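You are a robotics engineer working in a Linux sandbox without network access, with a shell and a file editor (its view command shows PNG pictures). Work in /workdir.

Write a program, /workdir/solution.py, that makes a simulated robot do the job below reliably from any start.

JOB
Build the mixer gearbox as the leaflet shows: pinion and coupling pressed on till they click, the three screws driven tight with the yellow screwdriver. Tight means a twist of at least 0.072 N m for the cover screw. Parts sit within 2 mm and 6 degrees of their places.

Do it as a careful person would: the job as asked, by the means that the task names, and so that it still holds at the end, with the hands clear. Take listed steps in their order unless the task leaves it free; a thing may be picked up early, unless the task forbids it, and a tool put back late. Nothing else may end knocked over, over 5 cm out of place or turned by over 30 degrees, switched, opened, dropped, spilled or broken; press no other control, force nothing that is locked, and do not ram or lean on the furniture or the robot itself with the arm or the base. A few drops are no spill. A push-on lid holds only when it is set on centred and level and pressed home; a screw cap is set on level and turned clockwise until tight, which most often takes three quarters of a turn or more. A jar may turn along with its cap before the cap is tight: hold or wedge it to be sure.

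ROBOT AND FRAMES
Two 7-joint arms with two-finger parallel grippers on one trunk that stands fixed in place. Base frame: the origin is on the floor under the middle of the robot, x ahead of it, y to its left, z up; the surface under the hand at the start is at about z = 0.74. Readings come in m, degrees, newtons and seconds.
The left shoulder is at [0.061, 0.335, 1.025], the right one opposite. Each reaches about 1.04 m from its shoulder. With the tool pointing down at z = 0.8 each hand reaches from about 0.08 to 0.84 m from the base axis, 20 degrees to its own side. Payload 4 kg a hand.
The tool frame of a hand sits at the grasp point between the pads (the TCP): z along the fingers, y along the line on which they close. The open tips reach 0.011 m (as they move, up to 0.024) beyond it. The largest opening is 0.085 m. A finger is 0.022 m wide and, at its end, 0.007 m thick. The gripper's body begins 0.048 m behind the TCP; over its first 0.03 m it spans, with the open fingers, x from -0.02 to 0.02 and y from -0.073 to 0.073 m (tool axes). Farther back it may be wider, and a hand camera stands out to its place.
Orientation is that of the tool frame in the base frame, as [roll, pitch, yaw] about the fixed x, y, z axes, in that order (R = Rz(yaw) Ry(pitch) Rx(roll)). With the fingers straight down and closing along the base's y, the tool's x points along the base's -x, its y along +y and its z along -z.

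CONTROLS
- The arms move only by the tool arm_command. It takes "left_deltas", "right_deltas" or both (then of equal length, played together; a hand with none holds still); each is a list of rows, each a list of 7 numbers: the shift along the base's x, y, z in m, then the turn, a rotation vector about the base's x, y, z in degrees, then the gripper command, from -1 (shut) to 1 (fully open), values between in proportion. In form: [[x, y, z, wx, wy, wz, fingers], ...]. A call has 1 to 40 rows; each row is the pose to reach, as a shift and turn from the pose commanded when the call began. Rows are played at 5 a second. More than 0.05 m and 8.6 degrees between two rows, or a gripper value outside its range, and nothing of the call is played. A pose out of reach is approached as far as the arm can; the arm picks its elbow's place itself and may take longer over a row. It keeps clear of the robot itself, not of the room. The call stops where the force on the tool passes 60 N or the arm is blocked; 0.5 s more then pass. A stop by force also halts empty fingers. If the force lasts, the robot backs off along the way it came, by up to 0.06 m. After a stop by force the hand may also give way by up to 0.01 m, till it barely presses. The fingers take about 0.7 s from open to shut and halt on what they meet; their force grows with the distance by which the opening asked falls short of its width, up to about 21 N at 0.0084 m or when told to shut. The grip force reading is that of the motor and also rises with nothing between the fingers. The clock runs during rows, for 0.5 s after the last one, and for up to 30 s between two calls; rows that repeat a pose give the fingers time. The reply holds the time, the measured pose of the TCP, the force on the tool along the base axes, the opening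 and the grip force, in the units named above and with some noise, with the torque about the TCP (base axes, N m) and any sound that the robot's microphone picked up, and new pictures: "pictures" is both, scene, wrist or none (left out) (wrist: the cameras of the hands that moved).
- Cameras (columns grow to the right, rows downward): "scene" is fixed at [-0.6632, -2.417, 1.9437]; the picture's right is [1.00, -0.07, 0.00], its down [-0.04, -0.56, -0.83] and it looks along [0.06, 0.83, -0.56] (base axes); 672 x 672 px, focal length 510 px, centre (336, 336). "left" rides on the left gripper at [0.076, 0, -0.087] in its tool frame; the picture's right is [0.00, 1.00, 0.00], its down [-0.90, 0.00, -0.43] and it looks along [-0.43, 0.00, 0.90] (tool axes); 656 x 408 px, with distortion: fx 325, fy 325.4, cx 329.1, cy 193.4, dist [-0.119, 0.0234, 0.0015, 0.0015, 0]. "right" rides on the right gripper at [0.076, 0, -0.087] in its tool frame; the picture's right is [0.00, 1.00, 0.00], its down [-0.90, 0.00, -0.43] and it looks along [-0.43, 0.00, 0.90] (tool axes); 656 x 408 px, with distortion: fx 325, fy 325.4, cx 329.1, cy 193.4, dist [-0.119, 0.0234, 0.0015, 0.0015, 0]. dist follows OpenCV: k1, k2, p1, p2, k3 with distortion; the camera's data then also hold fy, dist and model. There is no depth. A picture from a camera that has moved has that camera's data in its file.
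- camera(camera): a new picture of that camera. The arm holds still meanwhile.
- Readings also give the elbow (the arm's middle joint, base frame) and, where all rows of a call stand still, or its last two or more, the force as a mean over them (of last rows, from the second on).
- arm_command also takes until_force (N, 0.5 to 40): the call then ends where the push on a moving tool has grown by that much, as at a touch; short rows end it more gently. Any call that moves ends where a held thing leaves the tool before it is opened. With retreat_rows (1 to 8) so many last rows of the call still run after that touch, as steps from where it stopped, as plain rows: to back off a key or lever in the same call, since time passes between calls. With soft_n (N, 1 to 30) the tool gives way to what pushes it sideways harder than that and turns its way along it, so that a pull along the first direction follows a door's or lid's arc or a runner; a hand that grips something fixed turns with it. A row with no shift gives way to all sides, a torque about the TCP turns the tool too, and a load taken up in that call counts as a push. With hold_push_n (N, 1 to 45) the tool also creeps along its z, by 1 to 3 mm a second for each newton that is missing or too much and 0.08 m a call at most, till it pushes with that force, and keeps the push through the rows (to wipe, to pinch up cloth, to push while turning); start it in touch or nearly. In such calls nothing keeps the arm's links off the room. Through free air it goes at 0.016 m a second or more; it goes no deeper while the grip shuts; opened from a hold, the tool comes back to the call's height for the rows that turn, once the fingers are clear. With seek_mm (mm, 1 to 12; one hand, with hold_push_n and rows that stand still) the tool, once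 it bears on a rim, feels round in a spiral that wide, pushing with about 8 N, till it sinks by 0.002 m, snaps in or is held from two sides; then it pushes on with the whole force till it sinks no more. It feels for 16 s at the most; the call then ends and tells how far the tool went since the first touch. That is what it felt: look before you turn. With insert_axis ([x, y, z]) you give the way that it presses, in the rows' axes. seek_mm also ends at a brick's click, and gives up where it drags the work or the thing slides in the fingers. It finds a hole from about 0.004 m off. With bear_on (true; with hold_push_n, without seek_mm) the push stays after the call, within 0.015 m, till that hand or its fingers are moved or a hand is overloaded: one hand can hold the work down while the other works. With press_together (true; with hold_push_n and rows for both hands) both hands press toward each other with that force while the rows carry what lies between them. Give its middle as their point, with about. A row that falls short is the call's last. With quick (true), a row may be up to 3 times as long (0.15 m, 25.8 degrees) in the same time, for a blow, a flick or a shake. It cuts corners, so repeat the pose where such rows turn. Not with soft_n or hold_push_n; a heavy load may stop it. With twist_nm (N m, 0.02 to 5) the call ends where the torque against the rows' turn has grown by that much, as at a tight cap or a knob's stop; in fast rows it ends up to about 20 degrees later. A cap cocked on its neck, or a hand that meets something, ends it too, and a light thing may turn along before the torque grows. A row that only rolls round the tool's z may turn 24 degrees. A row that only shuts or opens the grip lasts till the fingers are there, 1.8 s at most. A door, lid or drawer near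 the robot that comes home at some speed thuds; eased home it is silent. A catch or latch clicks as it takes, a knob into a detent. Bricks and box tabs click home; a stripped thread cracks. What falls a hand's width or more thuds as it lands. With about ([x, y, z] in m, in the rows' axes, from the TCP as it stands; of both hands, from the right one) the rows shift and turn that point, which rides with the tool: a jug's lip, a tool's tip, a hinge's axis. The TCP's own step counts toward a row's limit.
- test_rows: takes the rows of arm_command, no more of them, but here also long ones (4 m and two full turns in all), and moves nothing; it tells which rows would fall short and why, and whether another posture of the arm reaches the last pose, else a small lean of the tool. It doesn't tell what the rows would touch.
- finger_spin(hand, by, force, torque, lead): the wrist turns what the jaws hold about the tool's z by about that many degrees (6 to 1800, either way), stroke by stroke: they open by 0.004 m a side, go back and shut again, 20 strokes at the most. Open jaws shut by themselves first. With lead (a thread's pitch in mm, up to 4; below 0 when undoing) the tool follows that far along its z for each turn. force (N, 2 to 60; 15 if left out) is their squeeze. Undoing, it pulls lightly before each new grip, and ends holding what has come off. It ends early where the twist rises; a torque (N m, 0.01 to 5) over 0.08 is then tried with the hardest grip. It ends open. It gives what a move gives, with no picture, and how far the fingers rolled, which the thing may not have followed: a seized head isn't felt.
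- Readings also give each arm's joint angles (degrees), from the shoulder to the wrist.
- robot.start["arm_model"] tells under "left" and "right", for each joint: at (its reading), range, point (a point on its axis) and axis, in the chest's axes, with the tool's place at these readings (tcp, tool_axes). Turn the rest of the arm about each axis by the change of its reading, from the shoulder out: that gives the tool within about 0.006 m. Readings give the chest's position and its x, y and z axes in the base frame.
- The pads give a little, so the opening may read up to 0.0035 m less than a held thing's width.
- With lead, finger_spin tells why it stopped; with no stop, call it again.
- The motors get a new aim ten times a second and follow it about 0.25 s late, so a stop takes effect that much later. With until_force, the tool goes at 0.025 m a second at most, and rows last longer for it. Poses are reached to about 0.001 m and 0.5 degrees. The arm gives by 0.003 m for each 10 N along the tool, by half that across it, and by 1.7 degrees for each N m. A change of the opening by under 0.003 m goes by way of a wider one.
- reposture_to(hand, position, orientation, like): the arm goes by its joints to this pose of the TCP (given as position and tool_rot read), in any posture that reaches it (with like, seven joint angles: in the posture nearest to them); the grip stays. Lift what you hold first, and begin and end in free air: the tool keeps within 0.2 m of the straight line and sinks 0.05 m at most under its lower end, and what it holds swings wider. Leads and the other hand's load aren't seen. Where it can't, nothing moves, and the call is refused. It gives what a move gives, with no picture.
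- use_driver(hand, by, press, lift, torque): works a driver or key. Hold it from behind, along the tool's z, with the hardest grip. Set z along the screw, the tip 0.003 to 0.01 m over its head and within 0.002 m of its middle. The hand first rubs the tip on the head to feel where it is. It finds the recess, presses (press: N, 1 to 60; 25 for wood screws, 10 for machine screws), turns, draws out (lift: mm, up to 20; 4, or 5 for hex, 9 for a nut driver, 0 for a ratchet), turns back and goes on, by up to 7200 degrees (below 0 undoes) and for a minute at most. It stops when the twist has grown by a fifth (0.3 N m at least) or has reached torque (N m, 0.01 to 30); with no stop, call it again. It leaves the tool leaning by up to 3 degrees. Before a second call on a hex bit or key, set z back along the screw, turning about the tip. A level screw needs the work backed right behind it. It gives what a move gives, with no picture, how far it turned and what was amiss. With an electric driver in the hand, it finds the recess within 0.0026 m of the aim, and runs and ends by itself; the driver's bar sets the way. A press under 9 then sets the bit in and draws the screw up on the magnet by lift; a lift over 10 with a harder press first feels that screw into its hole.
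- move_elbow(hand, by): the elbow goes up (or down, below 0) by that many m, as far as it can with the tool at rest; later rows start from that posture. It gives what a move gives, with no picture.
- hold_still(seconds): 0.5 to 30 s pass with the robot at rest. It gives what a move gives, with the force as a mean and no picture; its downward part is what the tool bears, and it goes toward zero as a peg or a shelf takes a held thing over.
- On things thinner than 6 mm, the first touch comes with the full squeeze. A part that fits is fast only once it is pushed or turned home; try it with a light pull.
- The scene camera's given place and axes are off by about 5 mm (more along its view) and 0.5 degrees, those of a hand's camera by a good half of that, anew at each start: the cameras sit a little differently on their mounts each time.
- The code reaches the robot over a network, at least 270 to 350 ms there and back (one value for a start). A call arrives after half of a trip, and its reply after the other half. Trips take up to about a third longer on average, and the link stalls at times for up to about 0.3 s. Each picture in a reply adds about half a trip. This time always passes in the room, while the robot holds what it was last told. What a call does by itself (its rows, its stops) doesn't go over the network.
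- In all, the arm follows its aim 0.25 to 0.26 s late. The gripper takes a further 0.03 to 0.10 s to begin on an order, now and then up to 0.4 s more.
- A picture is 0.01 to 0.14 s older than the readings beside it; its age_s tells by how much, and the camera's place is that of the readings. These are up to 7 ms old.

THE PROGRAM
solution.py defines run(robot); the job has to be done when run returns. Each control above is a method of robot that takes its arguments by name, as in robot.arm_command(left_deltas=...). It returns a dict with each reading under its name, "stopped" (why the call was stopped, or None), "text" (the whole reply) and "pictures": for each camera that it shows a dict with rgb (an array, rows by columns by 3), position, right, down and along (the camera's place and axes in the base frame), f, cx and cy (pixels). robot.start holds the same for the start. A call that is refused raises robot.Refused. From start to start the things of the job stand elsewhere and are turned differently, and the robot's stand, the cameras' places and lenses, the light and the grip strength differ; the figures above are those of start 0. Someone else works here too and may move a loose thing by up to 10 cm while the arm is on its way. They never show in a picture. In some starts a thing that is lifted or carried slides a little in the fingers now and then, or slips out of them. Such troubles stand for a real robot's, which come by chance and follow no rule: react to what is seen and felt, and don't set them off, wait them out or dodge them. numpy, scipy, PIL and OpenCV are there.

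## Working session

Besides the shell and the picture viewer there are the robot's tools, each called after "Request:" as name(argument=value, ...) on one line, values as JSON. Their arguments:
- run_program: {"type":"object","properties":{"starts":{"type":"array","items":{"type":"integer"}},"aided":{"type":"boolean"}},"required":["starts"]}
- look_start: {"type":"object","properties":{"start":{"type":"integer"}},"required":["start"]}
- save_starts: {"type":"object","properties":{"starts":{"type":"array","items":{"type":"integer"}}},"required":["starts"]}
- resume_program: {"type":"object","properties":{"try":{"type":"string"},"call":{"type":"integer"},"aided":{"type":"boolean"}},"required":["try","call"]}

Start 0 reads:
time: 0.0
left_position: [0.4436, 0.1214, 1.0461]
left_tool_rot: [180.0, 0.0, 180.0]
left_force: [0.1, 0.1, -0.6]
left_ft_torque: [-0.03, -0.01, 0.02]
left_grip_width: 0.0856
left_gripper_force: 0.1
left_joint angles: [6.2, 21.1, -32.2, 83.9, 11.3, 78.2, 141.0]
left_elbow: [0.2079, 0.3184, 1.4225]
right_position: [0.4042, -0.2195, 1.0958]
right_tool_rot: [-180.0, 0.1, -180.0]
right_force: [-0.4, 0.4, 0.0]
right_ft_torque: [-0.03, -0.02, 0.01]
right_grip_width: 0.0853
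right_gripper_force: 0.1
right_joint angles: [-37.0, 19.4, -74.9, 88.6, 18.8, 86.2, 141.8]
right_elbow: [0.1628, -0.4197, 1.4218]
chest position: [0.0002, -0.0002, 1.0248]
chest axes: [[1.0, -0.0002, 0.0], [0.0002, 1.0, 0.0], [0.0, 0.0, 1.0]]
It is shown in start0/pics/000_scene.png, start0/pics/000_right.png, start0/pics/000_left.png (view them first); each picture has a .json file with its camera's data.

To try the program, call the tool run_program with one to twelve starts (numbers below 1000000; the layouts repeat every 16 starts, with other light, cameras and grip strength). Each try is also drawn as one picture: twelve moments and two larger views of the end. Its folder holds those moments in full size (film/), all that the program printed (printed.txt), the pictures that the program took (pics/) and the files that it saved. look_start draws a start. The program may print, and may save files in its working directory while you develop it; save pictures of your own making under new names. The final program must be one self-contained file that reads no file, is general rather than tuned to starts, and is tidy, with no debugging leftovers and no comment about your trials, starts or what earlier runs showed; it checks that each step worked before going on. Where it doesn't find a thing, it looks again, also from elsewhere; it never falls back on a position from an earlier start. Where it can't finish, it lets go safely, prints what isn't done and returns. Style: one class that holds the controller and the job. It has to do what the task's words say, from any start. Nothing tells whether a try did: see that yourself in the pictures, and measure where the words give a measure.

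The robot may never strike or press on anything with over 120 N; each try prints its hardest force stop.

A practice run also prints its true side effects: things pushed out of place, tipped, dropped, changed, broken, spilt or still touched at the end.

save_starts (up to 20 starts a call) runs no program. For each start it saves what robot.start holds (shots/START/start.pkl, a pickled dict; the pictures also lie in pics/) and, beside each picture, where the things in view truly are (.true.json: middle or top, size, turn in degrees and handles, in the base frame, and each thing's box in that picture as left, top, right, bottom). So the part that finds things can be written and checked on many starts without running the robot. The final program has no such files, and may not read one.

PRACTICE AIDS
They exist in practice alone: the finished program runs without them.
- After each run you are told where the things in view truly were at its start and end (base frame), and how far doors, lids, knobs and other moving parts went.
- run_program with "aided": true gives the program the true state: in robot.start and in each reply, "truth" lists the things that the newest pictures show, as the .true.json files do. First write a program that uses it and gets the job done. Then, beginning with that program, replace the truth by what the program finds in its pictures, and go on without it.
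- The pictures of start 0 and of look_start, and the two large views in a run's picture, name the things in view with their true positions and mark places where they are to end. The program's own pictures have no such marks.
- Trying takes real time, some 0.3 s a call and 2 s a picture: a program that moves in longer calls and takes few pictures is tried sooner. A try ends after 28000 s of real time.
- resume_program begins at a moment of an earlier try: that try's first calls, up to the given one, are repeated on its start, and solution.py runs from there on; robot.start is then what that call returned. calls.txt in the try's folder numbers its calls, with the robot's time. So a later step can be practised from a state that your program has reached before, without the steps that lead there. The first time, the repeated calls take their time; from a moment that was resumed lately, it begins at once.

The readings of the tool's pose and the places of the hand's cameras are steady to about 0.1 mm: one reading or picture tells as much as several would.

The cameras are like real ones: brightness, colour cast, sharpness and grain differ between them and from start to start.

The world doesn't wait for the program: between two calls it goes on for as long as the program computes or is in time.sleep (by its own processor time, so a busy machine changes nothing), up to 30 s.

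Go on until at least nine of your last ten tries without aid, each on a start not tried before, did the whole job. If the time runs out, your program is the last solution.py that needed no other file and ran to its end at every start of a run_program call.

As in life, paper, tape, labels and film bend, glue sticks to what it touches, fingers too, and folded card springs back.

```bash
cd /workdir; ls -laR . | head -50; cat start0/pics/*.json; nproc; free -g; python3 -c "import cv2, scipy, numpy; print(cv2.__version__, scipy.__version__, numpy.__version__)"; pip list 2>/dev/null
```

```text
.:
total 16
drwxr-xr-x  4 agent agent 4096 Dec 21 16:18 .
drwxr-xr-x 22 root  root  4096 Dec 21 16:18 ..
drwxr-xr-x  2 agent agent 4096 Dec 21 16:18 pics
drwxr-xr-x  3 agent agent 4096 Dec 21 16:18 start0

./pics:
total 8
drwxr-xr-x 2 agent agent 4096 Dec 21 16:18 .
drwxr-xr-x 4 agent agent 4096 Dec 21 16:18 ..

./start0:
total 12
drwxr-xr-x 3 agent agent 4096 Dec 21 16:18 .
drwxr-xr-x 4 agent agent 4096 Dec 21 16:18 ..
drwxr-xr-x 2 agent agent 4096 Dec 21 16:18 pics

./start0/pics:
total 1468
drwxr-xr-x 2 agent agent   4096 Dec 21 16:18 .
drwxr-xr-x 3 agent agent   4096 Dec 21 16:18 ..
-rw-r--r-- 1 agent agent    270 Jan  1  1970 000_left.json
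-rw-r--r-- 1 agent agent 339207 Jan  1  1970 000_left.png
-rw-r--r-- 1 agent agent    271 Jan  1  1970 000_right.json
-rw-r--r-- 1 agent agent 415188 Jan  1  1970 000_right.png
-rw-r--r-- 1 agent agent    198 Jan  1  1970 000_scene.json
-rw-r--r-- 1 agent agent 723681 Jan  1  1970 000_scene.png
{"position": [0.3668, 0.1215, 1.1326], "right": [-0.0, 1.0, 0.0004], "down": [0.9027, -0.0002, 0.4303], "along": [0.4303, 0.0004, -0.9027], "f": 325.0, "cx": 329.1, "cy": 193.4, "fy": 325.4, "dist": [-0.119, 0.0234, 0.0015, 0.0015, 0], "model": "radial", "age_s": 0.038}{"position": [0.3266, -0.2192, 1.1823], "right": [-0.0, 1.0, 0.0007], "down": [0.9022, -0.0003, 0.4314], "along": [0.4314, 0.0007, -0.9022], "f": 325.0, "cx": 329.1, "cy": 193.4, "fy": 325.4, "dist": [-0.119, 0.0234, 0.0015, 0.0015, 0], "model": "radial", "age_s": 0.027}{"position": [-0.6632, -2.417, 1.9437], "right": [0.9973, -0.074, 0.0], "down": [-0.0414, -0.5581, -0.8287], "along": [0.0614, 0.8265, -0.5596], "f": 509.7, "cx": 336.0, "cy": 336.0, "age_s": 0.105}2
               total        used        free      shared  buff/cache   available
Mem:               3           0           3           0           0           3
Swap:              0           0           0
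4.12.0 1.16.1 2.3.5
```

View /workdir/start0/pics/000_scene.png

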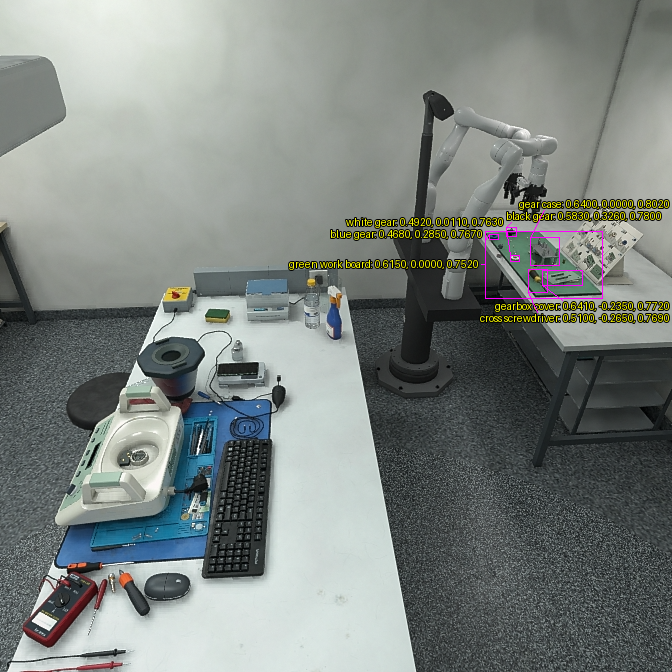

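View /workdir/start0/pics/000_right.png

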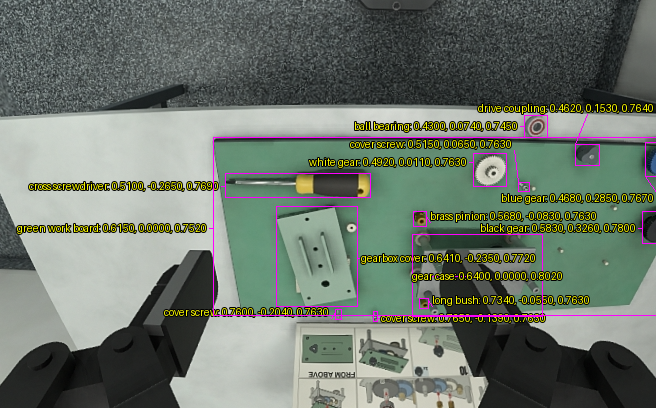

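View /workdir/start0/pics/000_left.png

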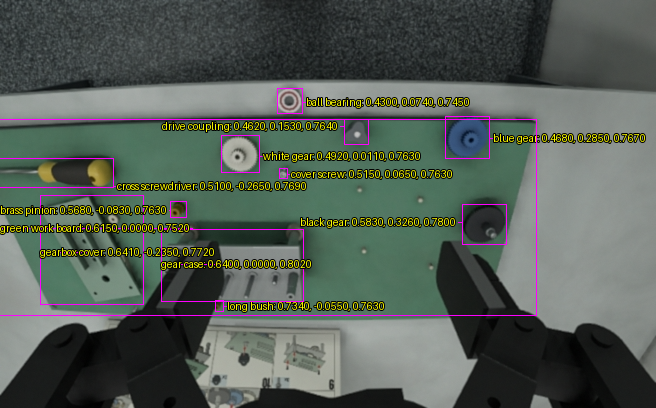

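Request:
save_starts(starts=[0,1,2,3,4,5,6,7,8,9,10,11,12,13,14,15])

```text
shots/0: start.pkl, pics/000_scene.true.json, pics/000_right.true.json, pics/000_left.true.json
shots/1: start.pkl, pics/000_scene.true.json, pics/000_right.true.json, pics/000_left.true.json
shots/2: start.pkl, pics/000_scene.true.json, pics/000_right.true.json, pics/000_left.true.json
shots/3: start.pkl, pics/000_scene.true.json, pics/000_right.true.json, pics/000_left.true.json
shots/4: start.pkl, pics/000_scene.true.json, pics/000_right.true.json, pics/000_left.true.json
shots/5: start.pkl, pics/000_scene.true.json, pics/000_right.true.json, pics/000_left.true.json
shots/6: start.pkl, pics/000_scene.true.json, pics/000_right.true.json, pics/000_left.true.json
shots/7: start.pkl, pics/000_scene.true.json, pics/000_right.true.json, pics/000_left.true.json
shots/8: start.pkl, pics/000_scene.true.json, pics/000_right.true.json, pics/000_left.true.json
shots/9: start.pkl, pics/000_scene.true.json, pics/000_right.true.json, pics/000_left.true.json
shots/10: start.pkl, pics/000_scene.true.json, pics/000_right.true.json, pics/000_left.true.json
shots/11: start.pkl, pics/000_scene.true.json, pics/000_right.true.json, pics/000_left.true.json
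shots/12: start.pkl, pics/000_scene.true.json, pics/000_right.true.json, pics/000_left.true.json
shots/13: start.pkl, pics/000_scene.true.json, pics/000_right.true.json, pics/000_left.true.json
shots/14: start.pkl, pics/000_scene.true.json, pics/000_right.true.json, pics/000_left.true.json
shots/15: start.pkl, pics/000_scene.true.json, pics/000_right.true.json, pics/000_left.true.json
```

Request:
look_start(start=1)

```text
time: 0.0
left_position: [0.3849, 0.2517, 1.114]
left_tool_rot: [180.0, 0.0, 180.0]
left_force: [-0.1, 0.3, 1.0]
left_ft_torque: [0.0, -0.01, 0.0]
left_grip_width: 0.0852
left_gripper_force: 0.0
left_joint angles: [-46.8, 34.3, -103.9, 89.6, 33.5, 98.1, 125.5]
left_elbow: [0.2085, 0.5044, 1.3758]
right_position: [0.449, -0.0987, 1.1026]
right_tool_rot: [-180.0, 0.0, -180.0]
right_force: [0.6, -0.6, -0.3]
right_ft_torque: [0.0, 0.0, 0.04]
right_grip_width: 0.0851
right_gripper_force: 0.0
right_joint angles: [15.2, 21.0, -23.9, 72.0, 8.4, 88.7, 142.1]
right_elbow: [0.2058, -0.295, 1.4182]
chest position: [0.0, -0.0001, 1.0249]
chest axes: [[1.0, -0.0002, 0.0], [0.0002, 1.0, 0.0], [0.0, 0.0, 1.0]]
pictures: runs/002_start1/pics/000_scene.png, runs/002_start1/pics/000_right.png, runs/002_start1/pics/000_left.png
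```

```bash
cd /workdir; cat shots/0/pics/000_right.true.json; echo; cat shots/0/pics/000_left.true.json; echo; cat shots/0/pics/000_scene.true.json; python3 -c "
import pickle
d=pickle.load(open('shots/0/start.pkl','rb'))
for k,v in d.items():
    if k=='pictures':
        for c,p in v.items(): print(c,{a:(b if a!='rgb' else b.shape) for a,b in p.items()})
    else: print(k,':',v)
"
```

```text
{"time_s": 0.0, "things": [{"name": "white gear", "centre": [0.492, 0.011, 0.763], "size": [0.043, 0.043, 0.018], "yaw": 68.0, "tilt": 0, "foot_top_z": [0.754, 0.771], "box": [473, 153, 506, 186]}, {"name": "blue gear", "centre": [0.468, 0.285, 0.767], "size": [0.047, 0.047, 0.026], "yaw": 115.0, "tilt": 0, "foot_top_z": [0.754, 0.78], "box": [645, 142, 681, 176]}, {"name": "black gear", "centre": [0.583, 0.326, 0.78], "size": [0.053, 0.053, 0.052], "yaw": -118.0, "tilt": 0, "foot_top_z": [0.754, 0.805], "box": [642, 211, 678, 243]}, {"name": "long bush", "centre": [0.734, -0.055, 0.763], "size": [0.013, 0.013, 0.018], "yaw": -89.0, "tilt": 0, "foot_top_z": [0.754, 0.772], "box": [419, 298, 428, 308]}, {"name": "ball bearing", "centre": [0.43, 0.074, 0.745], "size": [0.028, 0.028, 0.01], "yaw": -72.0, "tilt": 0, "foot_top_z": [0.74, 0.75], "box": [524, 115, 547, 137]}, {"name": "gearbox cover", "centre": [0.641, -0.235, 0.772], "size": [0.17, 0.088, 0.016], "yaw": 13.0, "tilt": 3, "foot_top_z": [0.76, 0.784], "box": [276, 206, 357, 306]}, {"name": "brass pinion", "centre": [0.568, -0.083, 0.763], "size": [0.015, 0.015, 0.018], "yaw": -55.0, "tilt": 0, "foot_top_z": [0.754, 0.772], "box": [413, 211, 426, 226]}, {"name": "cover screw", "centre": [0.765, -0.139, 0.763], "size": [0.009, 0.009, 0.018], "yaw": 7.0, "tilt": 0, "foot_top_z": [0.754, 0.772], "box": [373, 311, 377, 321]},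 {"name": "cover screw", "centre": [0.515, 0.065, 0.763], "size": [0.009, 0.009, 0.018], "yaw": 179.0, "tilt": 0, "foot_top_z": [0.754, 0.772], "box": [518, 182, 529, 191]}, {"name": "cover screw", "centre": [0.76, -0.204, 0.763], "size": [0.009, 0.009, 0.018], "yaw": 28.0, "tilt": 0, "foot_top_z": [0.754, 0.772], "box": [335, 309, 341, 319]}, {"name": "drive coupling", "centre": [0.462, 0.153, 0.764], "size": [0.026, 0.028, 0.021], "yaw": 168.0, "tilt": 0, "foot_top_z": [0.754, 0.775], "box": [575, 144, 599, 165]}, {"name": "gear case", "centre": [0.64, 0.0, 0.802], "size": [0.17, 0.09, 0.096], "yaw": -90.0, "tilt": 0, "foot_top_z": [0.754, 0.85], "box": [412, 234, 542, 316]}, {"name": "cross screwdriver", "centre": [0.51, -0.265, 0.769], "size": [0.204, 0.034, 0.031], "yaw": -90.0, "tilt": 0, "foot_top_z": [0.754, 0.785], "handles": [[0.51, -0.209, 0.769]], "box": [225, 173, 370, 197]}, {"name": "green work board", "centre": [0.615, 0.0, 0.752], "size": [0.76, 0.33, 0.024], "yaw": -90.0, "tilt": 0, "foot_top_z": [0.74, 0.764], "box": [213, 137, 681, 315]}]}
{"time_s": 0.0, "things": [{"name": "white gear", "centre": [0.492, 0.011, 0.763], "size": [0.043, 0.043, 0.018], "yaw": 68.0, "tilt": 0, "foot_top_z": [0.754, 0.771], "box": [221, 135, 259, 172]}, {"name": "blue gear", "centre": [0.468, 0.285, 0.767], "size": [0.047, 0.047, 0.026], "yaw": 115.0, "tilt": 0, "foot_top_z": [0.754, 0.78], "box": [445, 116, 489, 158]}, {"name": "black gear", "centre": [0.583, 0.326, 0.78], "size": [0.053, 0.053, 0.052], "yaw": -118.0, "tilt": 0, "foot_top_z": [0.754, 0.805], "box": [462, 204, 506, 244]}, {"name": "long bush", "centre": [0.734, -0.055, 0.763], "size": [0.013, 0.013, 0.018], "yaw": -89.0, "tilt": 0, "foot_top_z": [0.754, 0.772], "box": [215, 300, 223, 311]}, {"name": "ball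 bearing", "centre": [0.43, 0.074, 0.745], "size": [0.028, 0.028, 0.01], "yaw": -72.0, "tilt": 0, "foot_top_z": [0.74, 0.75], "box": [277, 88, 302, 113]}, {"name": "gearbox cover", "centre": [0.641, -0.235, 0.772], "size": [0.17, 0.088, 0.016], "yaw": 13.0, "tilt": 3, "foot_top_z": [0.76, 0.784], "box": [40, 195, 143, 304]}, {"name": "brass pinion", "centre": [0.568, -0.083, 0.763], "size": [0.015, 0.015, 0.018], "yaw": -55.0, "tilt": 0, "foot_top_z": [0.754, 0.772], "box": [170, 201, 186, 217]}, {"name": "cover screw", "centre": [0.765, -0.139, 0.763], "size": [0.009, 0.009, 0.018], "yaw": 7.0, "tilt": 0, "foot_top_z": [0.754, 0.772]}, {"name": "cover screw", "centre": [0.515, 0.065, 0.763], "size": [0.009, 0.009, 0.018], "yaw": 179.0, "tilt": 0, "foot_top_z": [0.754, 0.772], "box": [279, 168, 287, 178]}, {"name": "cover screw", "centre": [0.76, -0.204, 0.763], "size": [0.009, 0.009, 0.018], "yaw": 28.0, "tilt": 0, "foot_top_z": [0.754, 0.772]}, {"name": "drive coupling", "centre": [0.462, 0.153, 0.764], "size": [0.026, 0.028, 0.021], "yaw": 168.0, "tilt": 0, "foot_top_z": [0.754, 0.775], "box": [344, 119, 368, 144]}, {"name": "gear case", "centre": [0.64, 0.0, 0.802], "size": [0.17, 0.09, 0.096], "yaw": -90.0, "tilt": 0, "foot_top_z": [0.754, 0.85], "box": [161, 229, 303, 301]}, {"name": "cross screwdriver", "centre": [0.51, -0.265, 0.769], "size": [0.204, 0.034, 0.031], "yaw": -90.0, "tilt": 0, "foot_top_z": [0.754, 0.785], "handles": [[0.51, -0.209, 0.769]], "box": [-14, 158, 113, 187]}, {"name": "green work board", "centre": [0.615, 0.0, 0.752], "size": [0.76, 0.33, 0.024], "yaw": -90.0, "tilt": 0, "foot_top_z": [0.74, 0.764], "box": [-17, 119, 536, 315]}]}
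{"time_s": 0.0, "things": [{"name": "white gear", "centre": [0.492, 0.011, 0.763], "size": [0.043, 0.043, 0.018], "yaw": 68.0, "tilt": 0, "foot_top_z": [0.754, 0.771], "box": [510, 255, 519, 261]}, {"name": "blue gear", "centre": [0.468, 0.285, 0.767], "size": [0.047, 0.047, 0.026], "yaw": 115.0, "tilt": 0, "foot_top_z": [0.754, 0.78], "box": [489, 234, 498, 239]}, {"name": "black gear", "centre": [0.583, 0.326, 0.78], "size": [0.053, 0.053, 0.052], "yaw": -118.0, "tilt": 0, "foot_top_z": [0.754, 0.805], "box": [506, 227, 516, 236]}, {"name": "long bush", "centre": [0.734, -0.055, 0.763], "size": [0.013, 0.013, 0.018], "yaw": -89.0, "tilt": 0, "foot_top_z": [0.754, 0.772]}, {"name": "ball bearing", "centre": [0.43, 0.074, 0.745], "size": [0.028, 0.028, 0.01], "yaw": -72.0, "tilt": 0, "foot_top_z": [0.74, 0.75]}, {"name": "gearbox cover", "centre": [0.641, -0.235, 0.772], "size": [0.17, 0.088, 0.016], "yaw": 13.0, "tilt": 3, "foot_top_z": [0.76, 0.784], "box": [542, 270, 582, 285]}, {"name": "brass pinion", "centre": [0.568, -0.083, 0.763], "size": [0.015, 0.015, 0.018], "yaw": -55.0, "tilt": 0, "foot_top_z": [0.754, 0.772]}, {"name": "cover screw", "centre": [0.765, -0.139, 0.763], "size": [0.009, 0.009, 0.018], "yaw": 7.0, "tilt": 0, "foot_top_z": [0.754, 0.772]}, {"name": "cover screw", "centre": [0.515, 0.065, 0.763], "size": [0.009, 0.009, 0.018], "yaw": 179.0, "tilt": 0, "foot_top_z": [0.754, 0.772]}, {"name": "cover screw", "centre": [0.76, -0.204, 0.763], "size": [0.009, 0.009, 0.018], "yaw": 28.0, "tilt": 0, "foot_top_z": [0.754, 0.772]}, {"name": "drive coupling", "centre": [0.462, 0.153, 0.764], "size": [0.026, 0.028, 0.021], "yaw": 168.0, "tilt": 0, "foot_top_z": [0.754, 0.775]}, {"name": "gear case", "centre": [0.64, 0.0, 0.802], "size": [0.17, 0.09, 0.096],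 "yaw": -90.0, "tilt": 0, "foot_top_z": [0.754, 0.85], "box": [530, 237, 559, 265]}, {"name": "cross screwdriver", "centre": [0.51, -0.265, 0.769], "size": [0.204, 0.034, 0.031], "yaw": -90.0, "tilt": 0, "foot_top_z": [0.754, 0.785], "handles": [[0.51, -0.209, 0.769]], "box": [528, 269, 547, 292]}, {"name": "green work board", "centre": [0.615, 0.0, 0.752], "size": [0.76, 0.33, 0.024], "yaw": -90.0, "tilt": 0, "foot_top_z": [0.74, 0.764], "box": [485, 231, 602, 298]}]}stopped : None
text : time: 0.0
left_position: [0.4436, 0.1214, 1.0461]
left_tool_rot: [180.0, 0.0, 180.0]
left_force: [0.1, 0.1, -0.6]
left_ft_torque: [-0.03, -0.01, 0.02]
left_grip_width: 0.0856
left_gripper_force: 0.1
left_joint angles: [6.2, 21.1, -32.2, 83.9, 11.3, 78.2, 141.0]
left_elbow: [0.2079, 0.3184, 1.4225]
right_position: [0.4042, -0.2195, 1.0958]
right_tool_rot: [-180.0, 0.1, -180.0]
right_force: [-0.4, 0.4, 0.0]
right_ft_torque: [-0.03, -0.02, 0.01]
right_grip_width: 0.0853
right_gripper_force: 0.1
right_joint angles: [-37.0, 19.4, -74.9, 88.6, 18.8, 86.2, 141.8]
right_elbow: [0.1628, -0.4197, 1.4218]
chest position: [0.0002, -0.0002, 1.0248]
chest axes: [[1.0, -0.0002, 0.0], [0.0002, 1.0, 0.0], [0.0, 0.0, 1.0]]
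time : 0.0
left_position : [0.4436, 0.1214, 1.0461]
left_tool_rot : [180.0, 0.0, 180.0]
left_force : [0.1, 0.1, -0.6]
left_ft_torque : [-0.03, -0.01, 0.02]
left_grip_width : 0.0856
left_gripper_force : 0.1
left_joint angles : [6.2, 21.1, -32.2, 83.9, 11.3, 78.2, 141.0]
left_elbow : [0.2079, 0.3184, 1.4225]
right_position : [0.4042, -0.2195, 1.0958]
right_tool_rot : [-180.0, 0.1, -180.0]
right_force : [-0.4, 0.4, 0.0]
right_ft_torque : [-0.03, -0.02, 0.01]
right_grip_width : 0.0853
right_gripper_force : 0.1
right_joint angles : [-37.0, 19.4, -74.9, 88.6, 18.8, 86.2, 141.8]
right_elbow : [0.1628, -0.4197, 1.4218]
chest position : [0.0002, -0.0002, 1.0248]
chest axes : [[1.0, -0.0002, 0.0], [0.0002, 1.0, 0.0], [0.0, 0.0, 1.0]]
scene {'position': array([-0.6632, -2.417 ,  1.9437]), 'right': array([ 0.9973, -0.074 ,  0.    ]), 'down': array([-0.0414, -0.5581, -0.8287]), 'along': array([ 0.0614,  0.8265, -0.5596]), 'f': 509.7, 'cx': 336.0, 'cy': 336.0, 'age_s': 0.105, 'rgb': (672, 672, 3)}
right {'position': array([ 0.3266, -0.2192,  1.1823]), 'right': array([-0.e+00,  1.e+00,  7.e-04]), 'down': array([ 9.022e-01, -3.000e-04,  4.314e-01]), 'along': array([ 4.314e-01,  7.000e-04, -9.022e-01]), 'f': 325.0, 'cx': 329.1, 'cy': 193.4, 'fy': 325.4, 'dist': array([-0.119 ,  0.0234,  0.0015,  0.0015,  0.    ]), 'model': 'radial', 'age_s': 0.027, 'rgb': (408, 656, 3)}
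left {'position': array([0.3668, 0.1215, 1.1326]), 'right': array([-0.e+00,  1.e+00,  4.e-04]), 'down': array([ 9.027e-01, -2.000e-04,  4.303e-01]), 'along': array([ 4.303e-01,  4.000e-04, -9.027e-01]), 'f': 325.0, 'cx': 329.1, 'cy': 193.4, 'fy': 325.4, 'dist': array([-0.119 ,  0.0234,  0.0015,  0.0015,  0.    ]), 'model': 'radial', 'age_s': 0.038, 'rgb': (408, 656, 3)}
arm_model : {'left': {'at': [6.24, 21.12, -32.17, 83.92, 11.3, 78.2, 141.03], 'range': [[-175.0, 175.0], [-126.0, 126.0], [-175.0, 175.0], [2.0, 145.0], [-175.0, 175.0], [-117.0, 117.0], [-175.0, 175.0]], 'point': [[0.06, 0.33, -0.1284], [0.0606, 0.3353, 0.0], [0.1366, 0.3334, 0.1963], [0.2082, 0.3202, 0.3937], [0.3631, 0.1868, 0.3523], [0.4436, 0.1215, 0.3307], [0.4435, 0.1213, 0.1632]], 'axis': [[0.0, 0.0, -1.0], [0.1087, 0.9941, 0.0], [0.3581, -0.0392, 0.9328], [0.5857, 0.7875, -0.1918], [0.7609, -0.6158, -0.2045], [0.6291, 0.7774, 0.0], [0.0, 0.0, -1.0]], 'slides': [False, False, False, False, False, False, False], 'tcp': [0.4435, 0.1213, 0.0212], 'tool_axes': [[-1.0, 0.0002, 0.0], [0.0002, 1.0, 0.0], [0.0, 0.0, -1.0]]}, 'right': {'at': [-37.03, 19.45, -74.87, 88.64, 18.81, 86.24, 141.76], 'range': [[-175.0, 175.0], [-126.0, 126.0], [-175.0, 175.0], [2.0, 145.0], [-175.0, 175.0], [-117.0, 117.0], [-175.0, 175.0]], 'point': [[0.06, -0.33, -0.1284], [0.0568, -0.3343, 0.0], [0.1088, -0.3816, 0.1984], [0.1611, -0.4189, 0.3988], [0.3209, -0.2854, 0.3874], [0.4038, -0.2198, 0.3806], [0.4039, -0.2196, 0.2131]], 'axis': [[0.0, 0.0, 1.0], [0.6022, 0.7983, 0.0], [-0.2658, 0.2005, -0.9429], [-0.5695, 0.7565, 0.3214], [-0.7839, -0.6175, 0.0645], [-0.6188, 0.7855, -0.0003], [-0.0011, -0.0005, 1.0]], 'slides': [False, False, False, False, False, False, False], 'tcp': [0.4041, -0.2195, 0.0711], 'tool_axes': [[-1.0,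 0.0002, -0.0011], [0.0002, 1.0, 0.0005], [0.0011, 0.0005, -1.0]]}}
```

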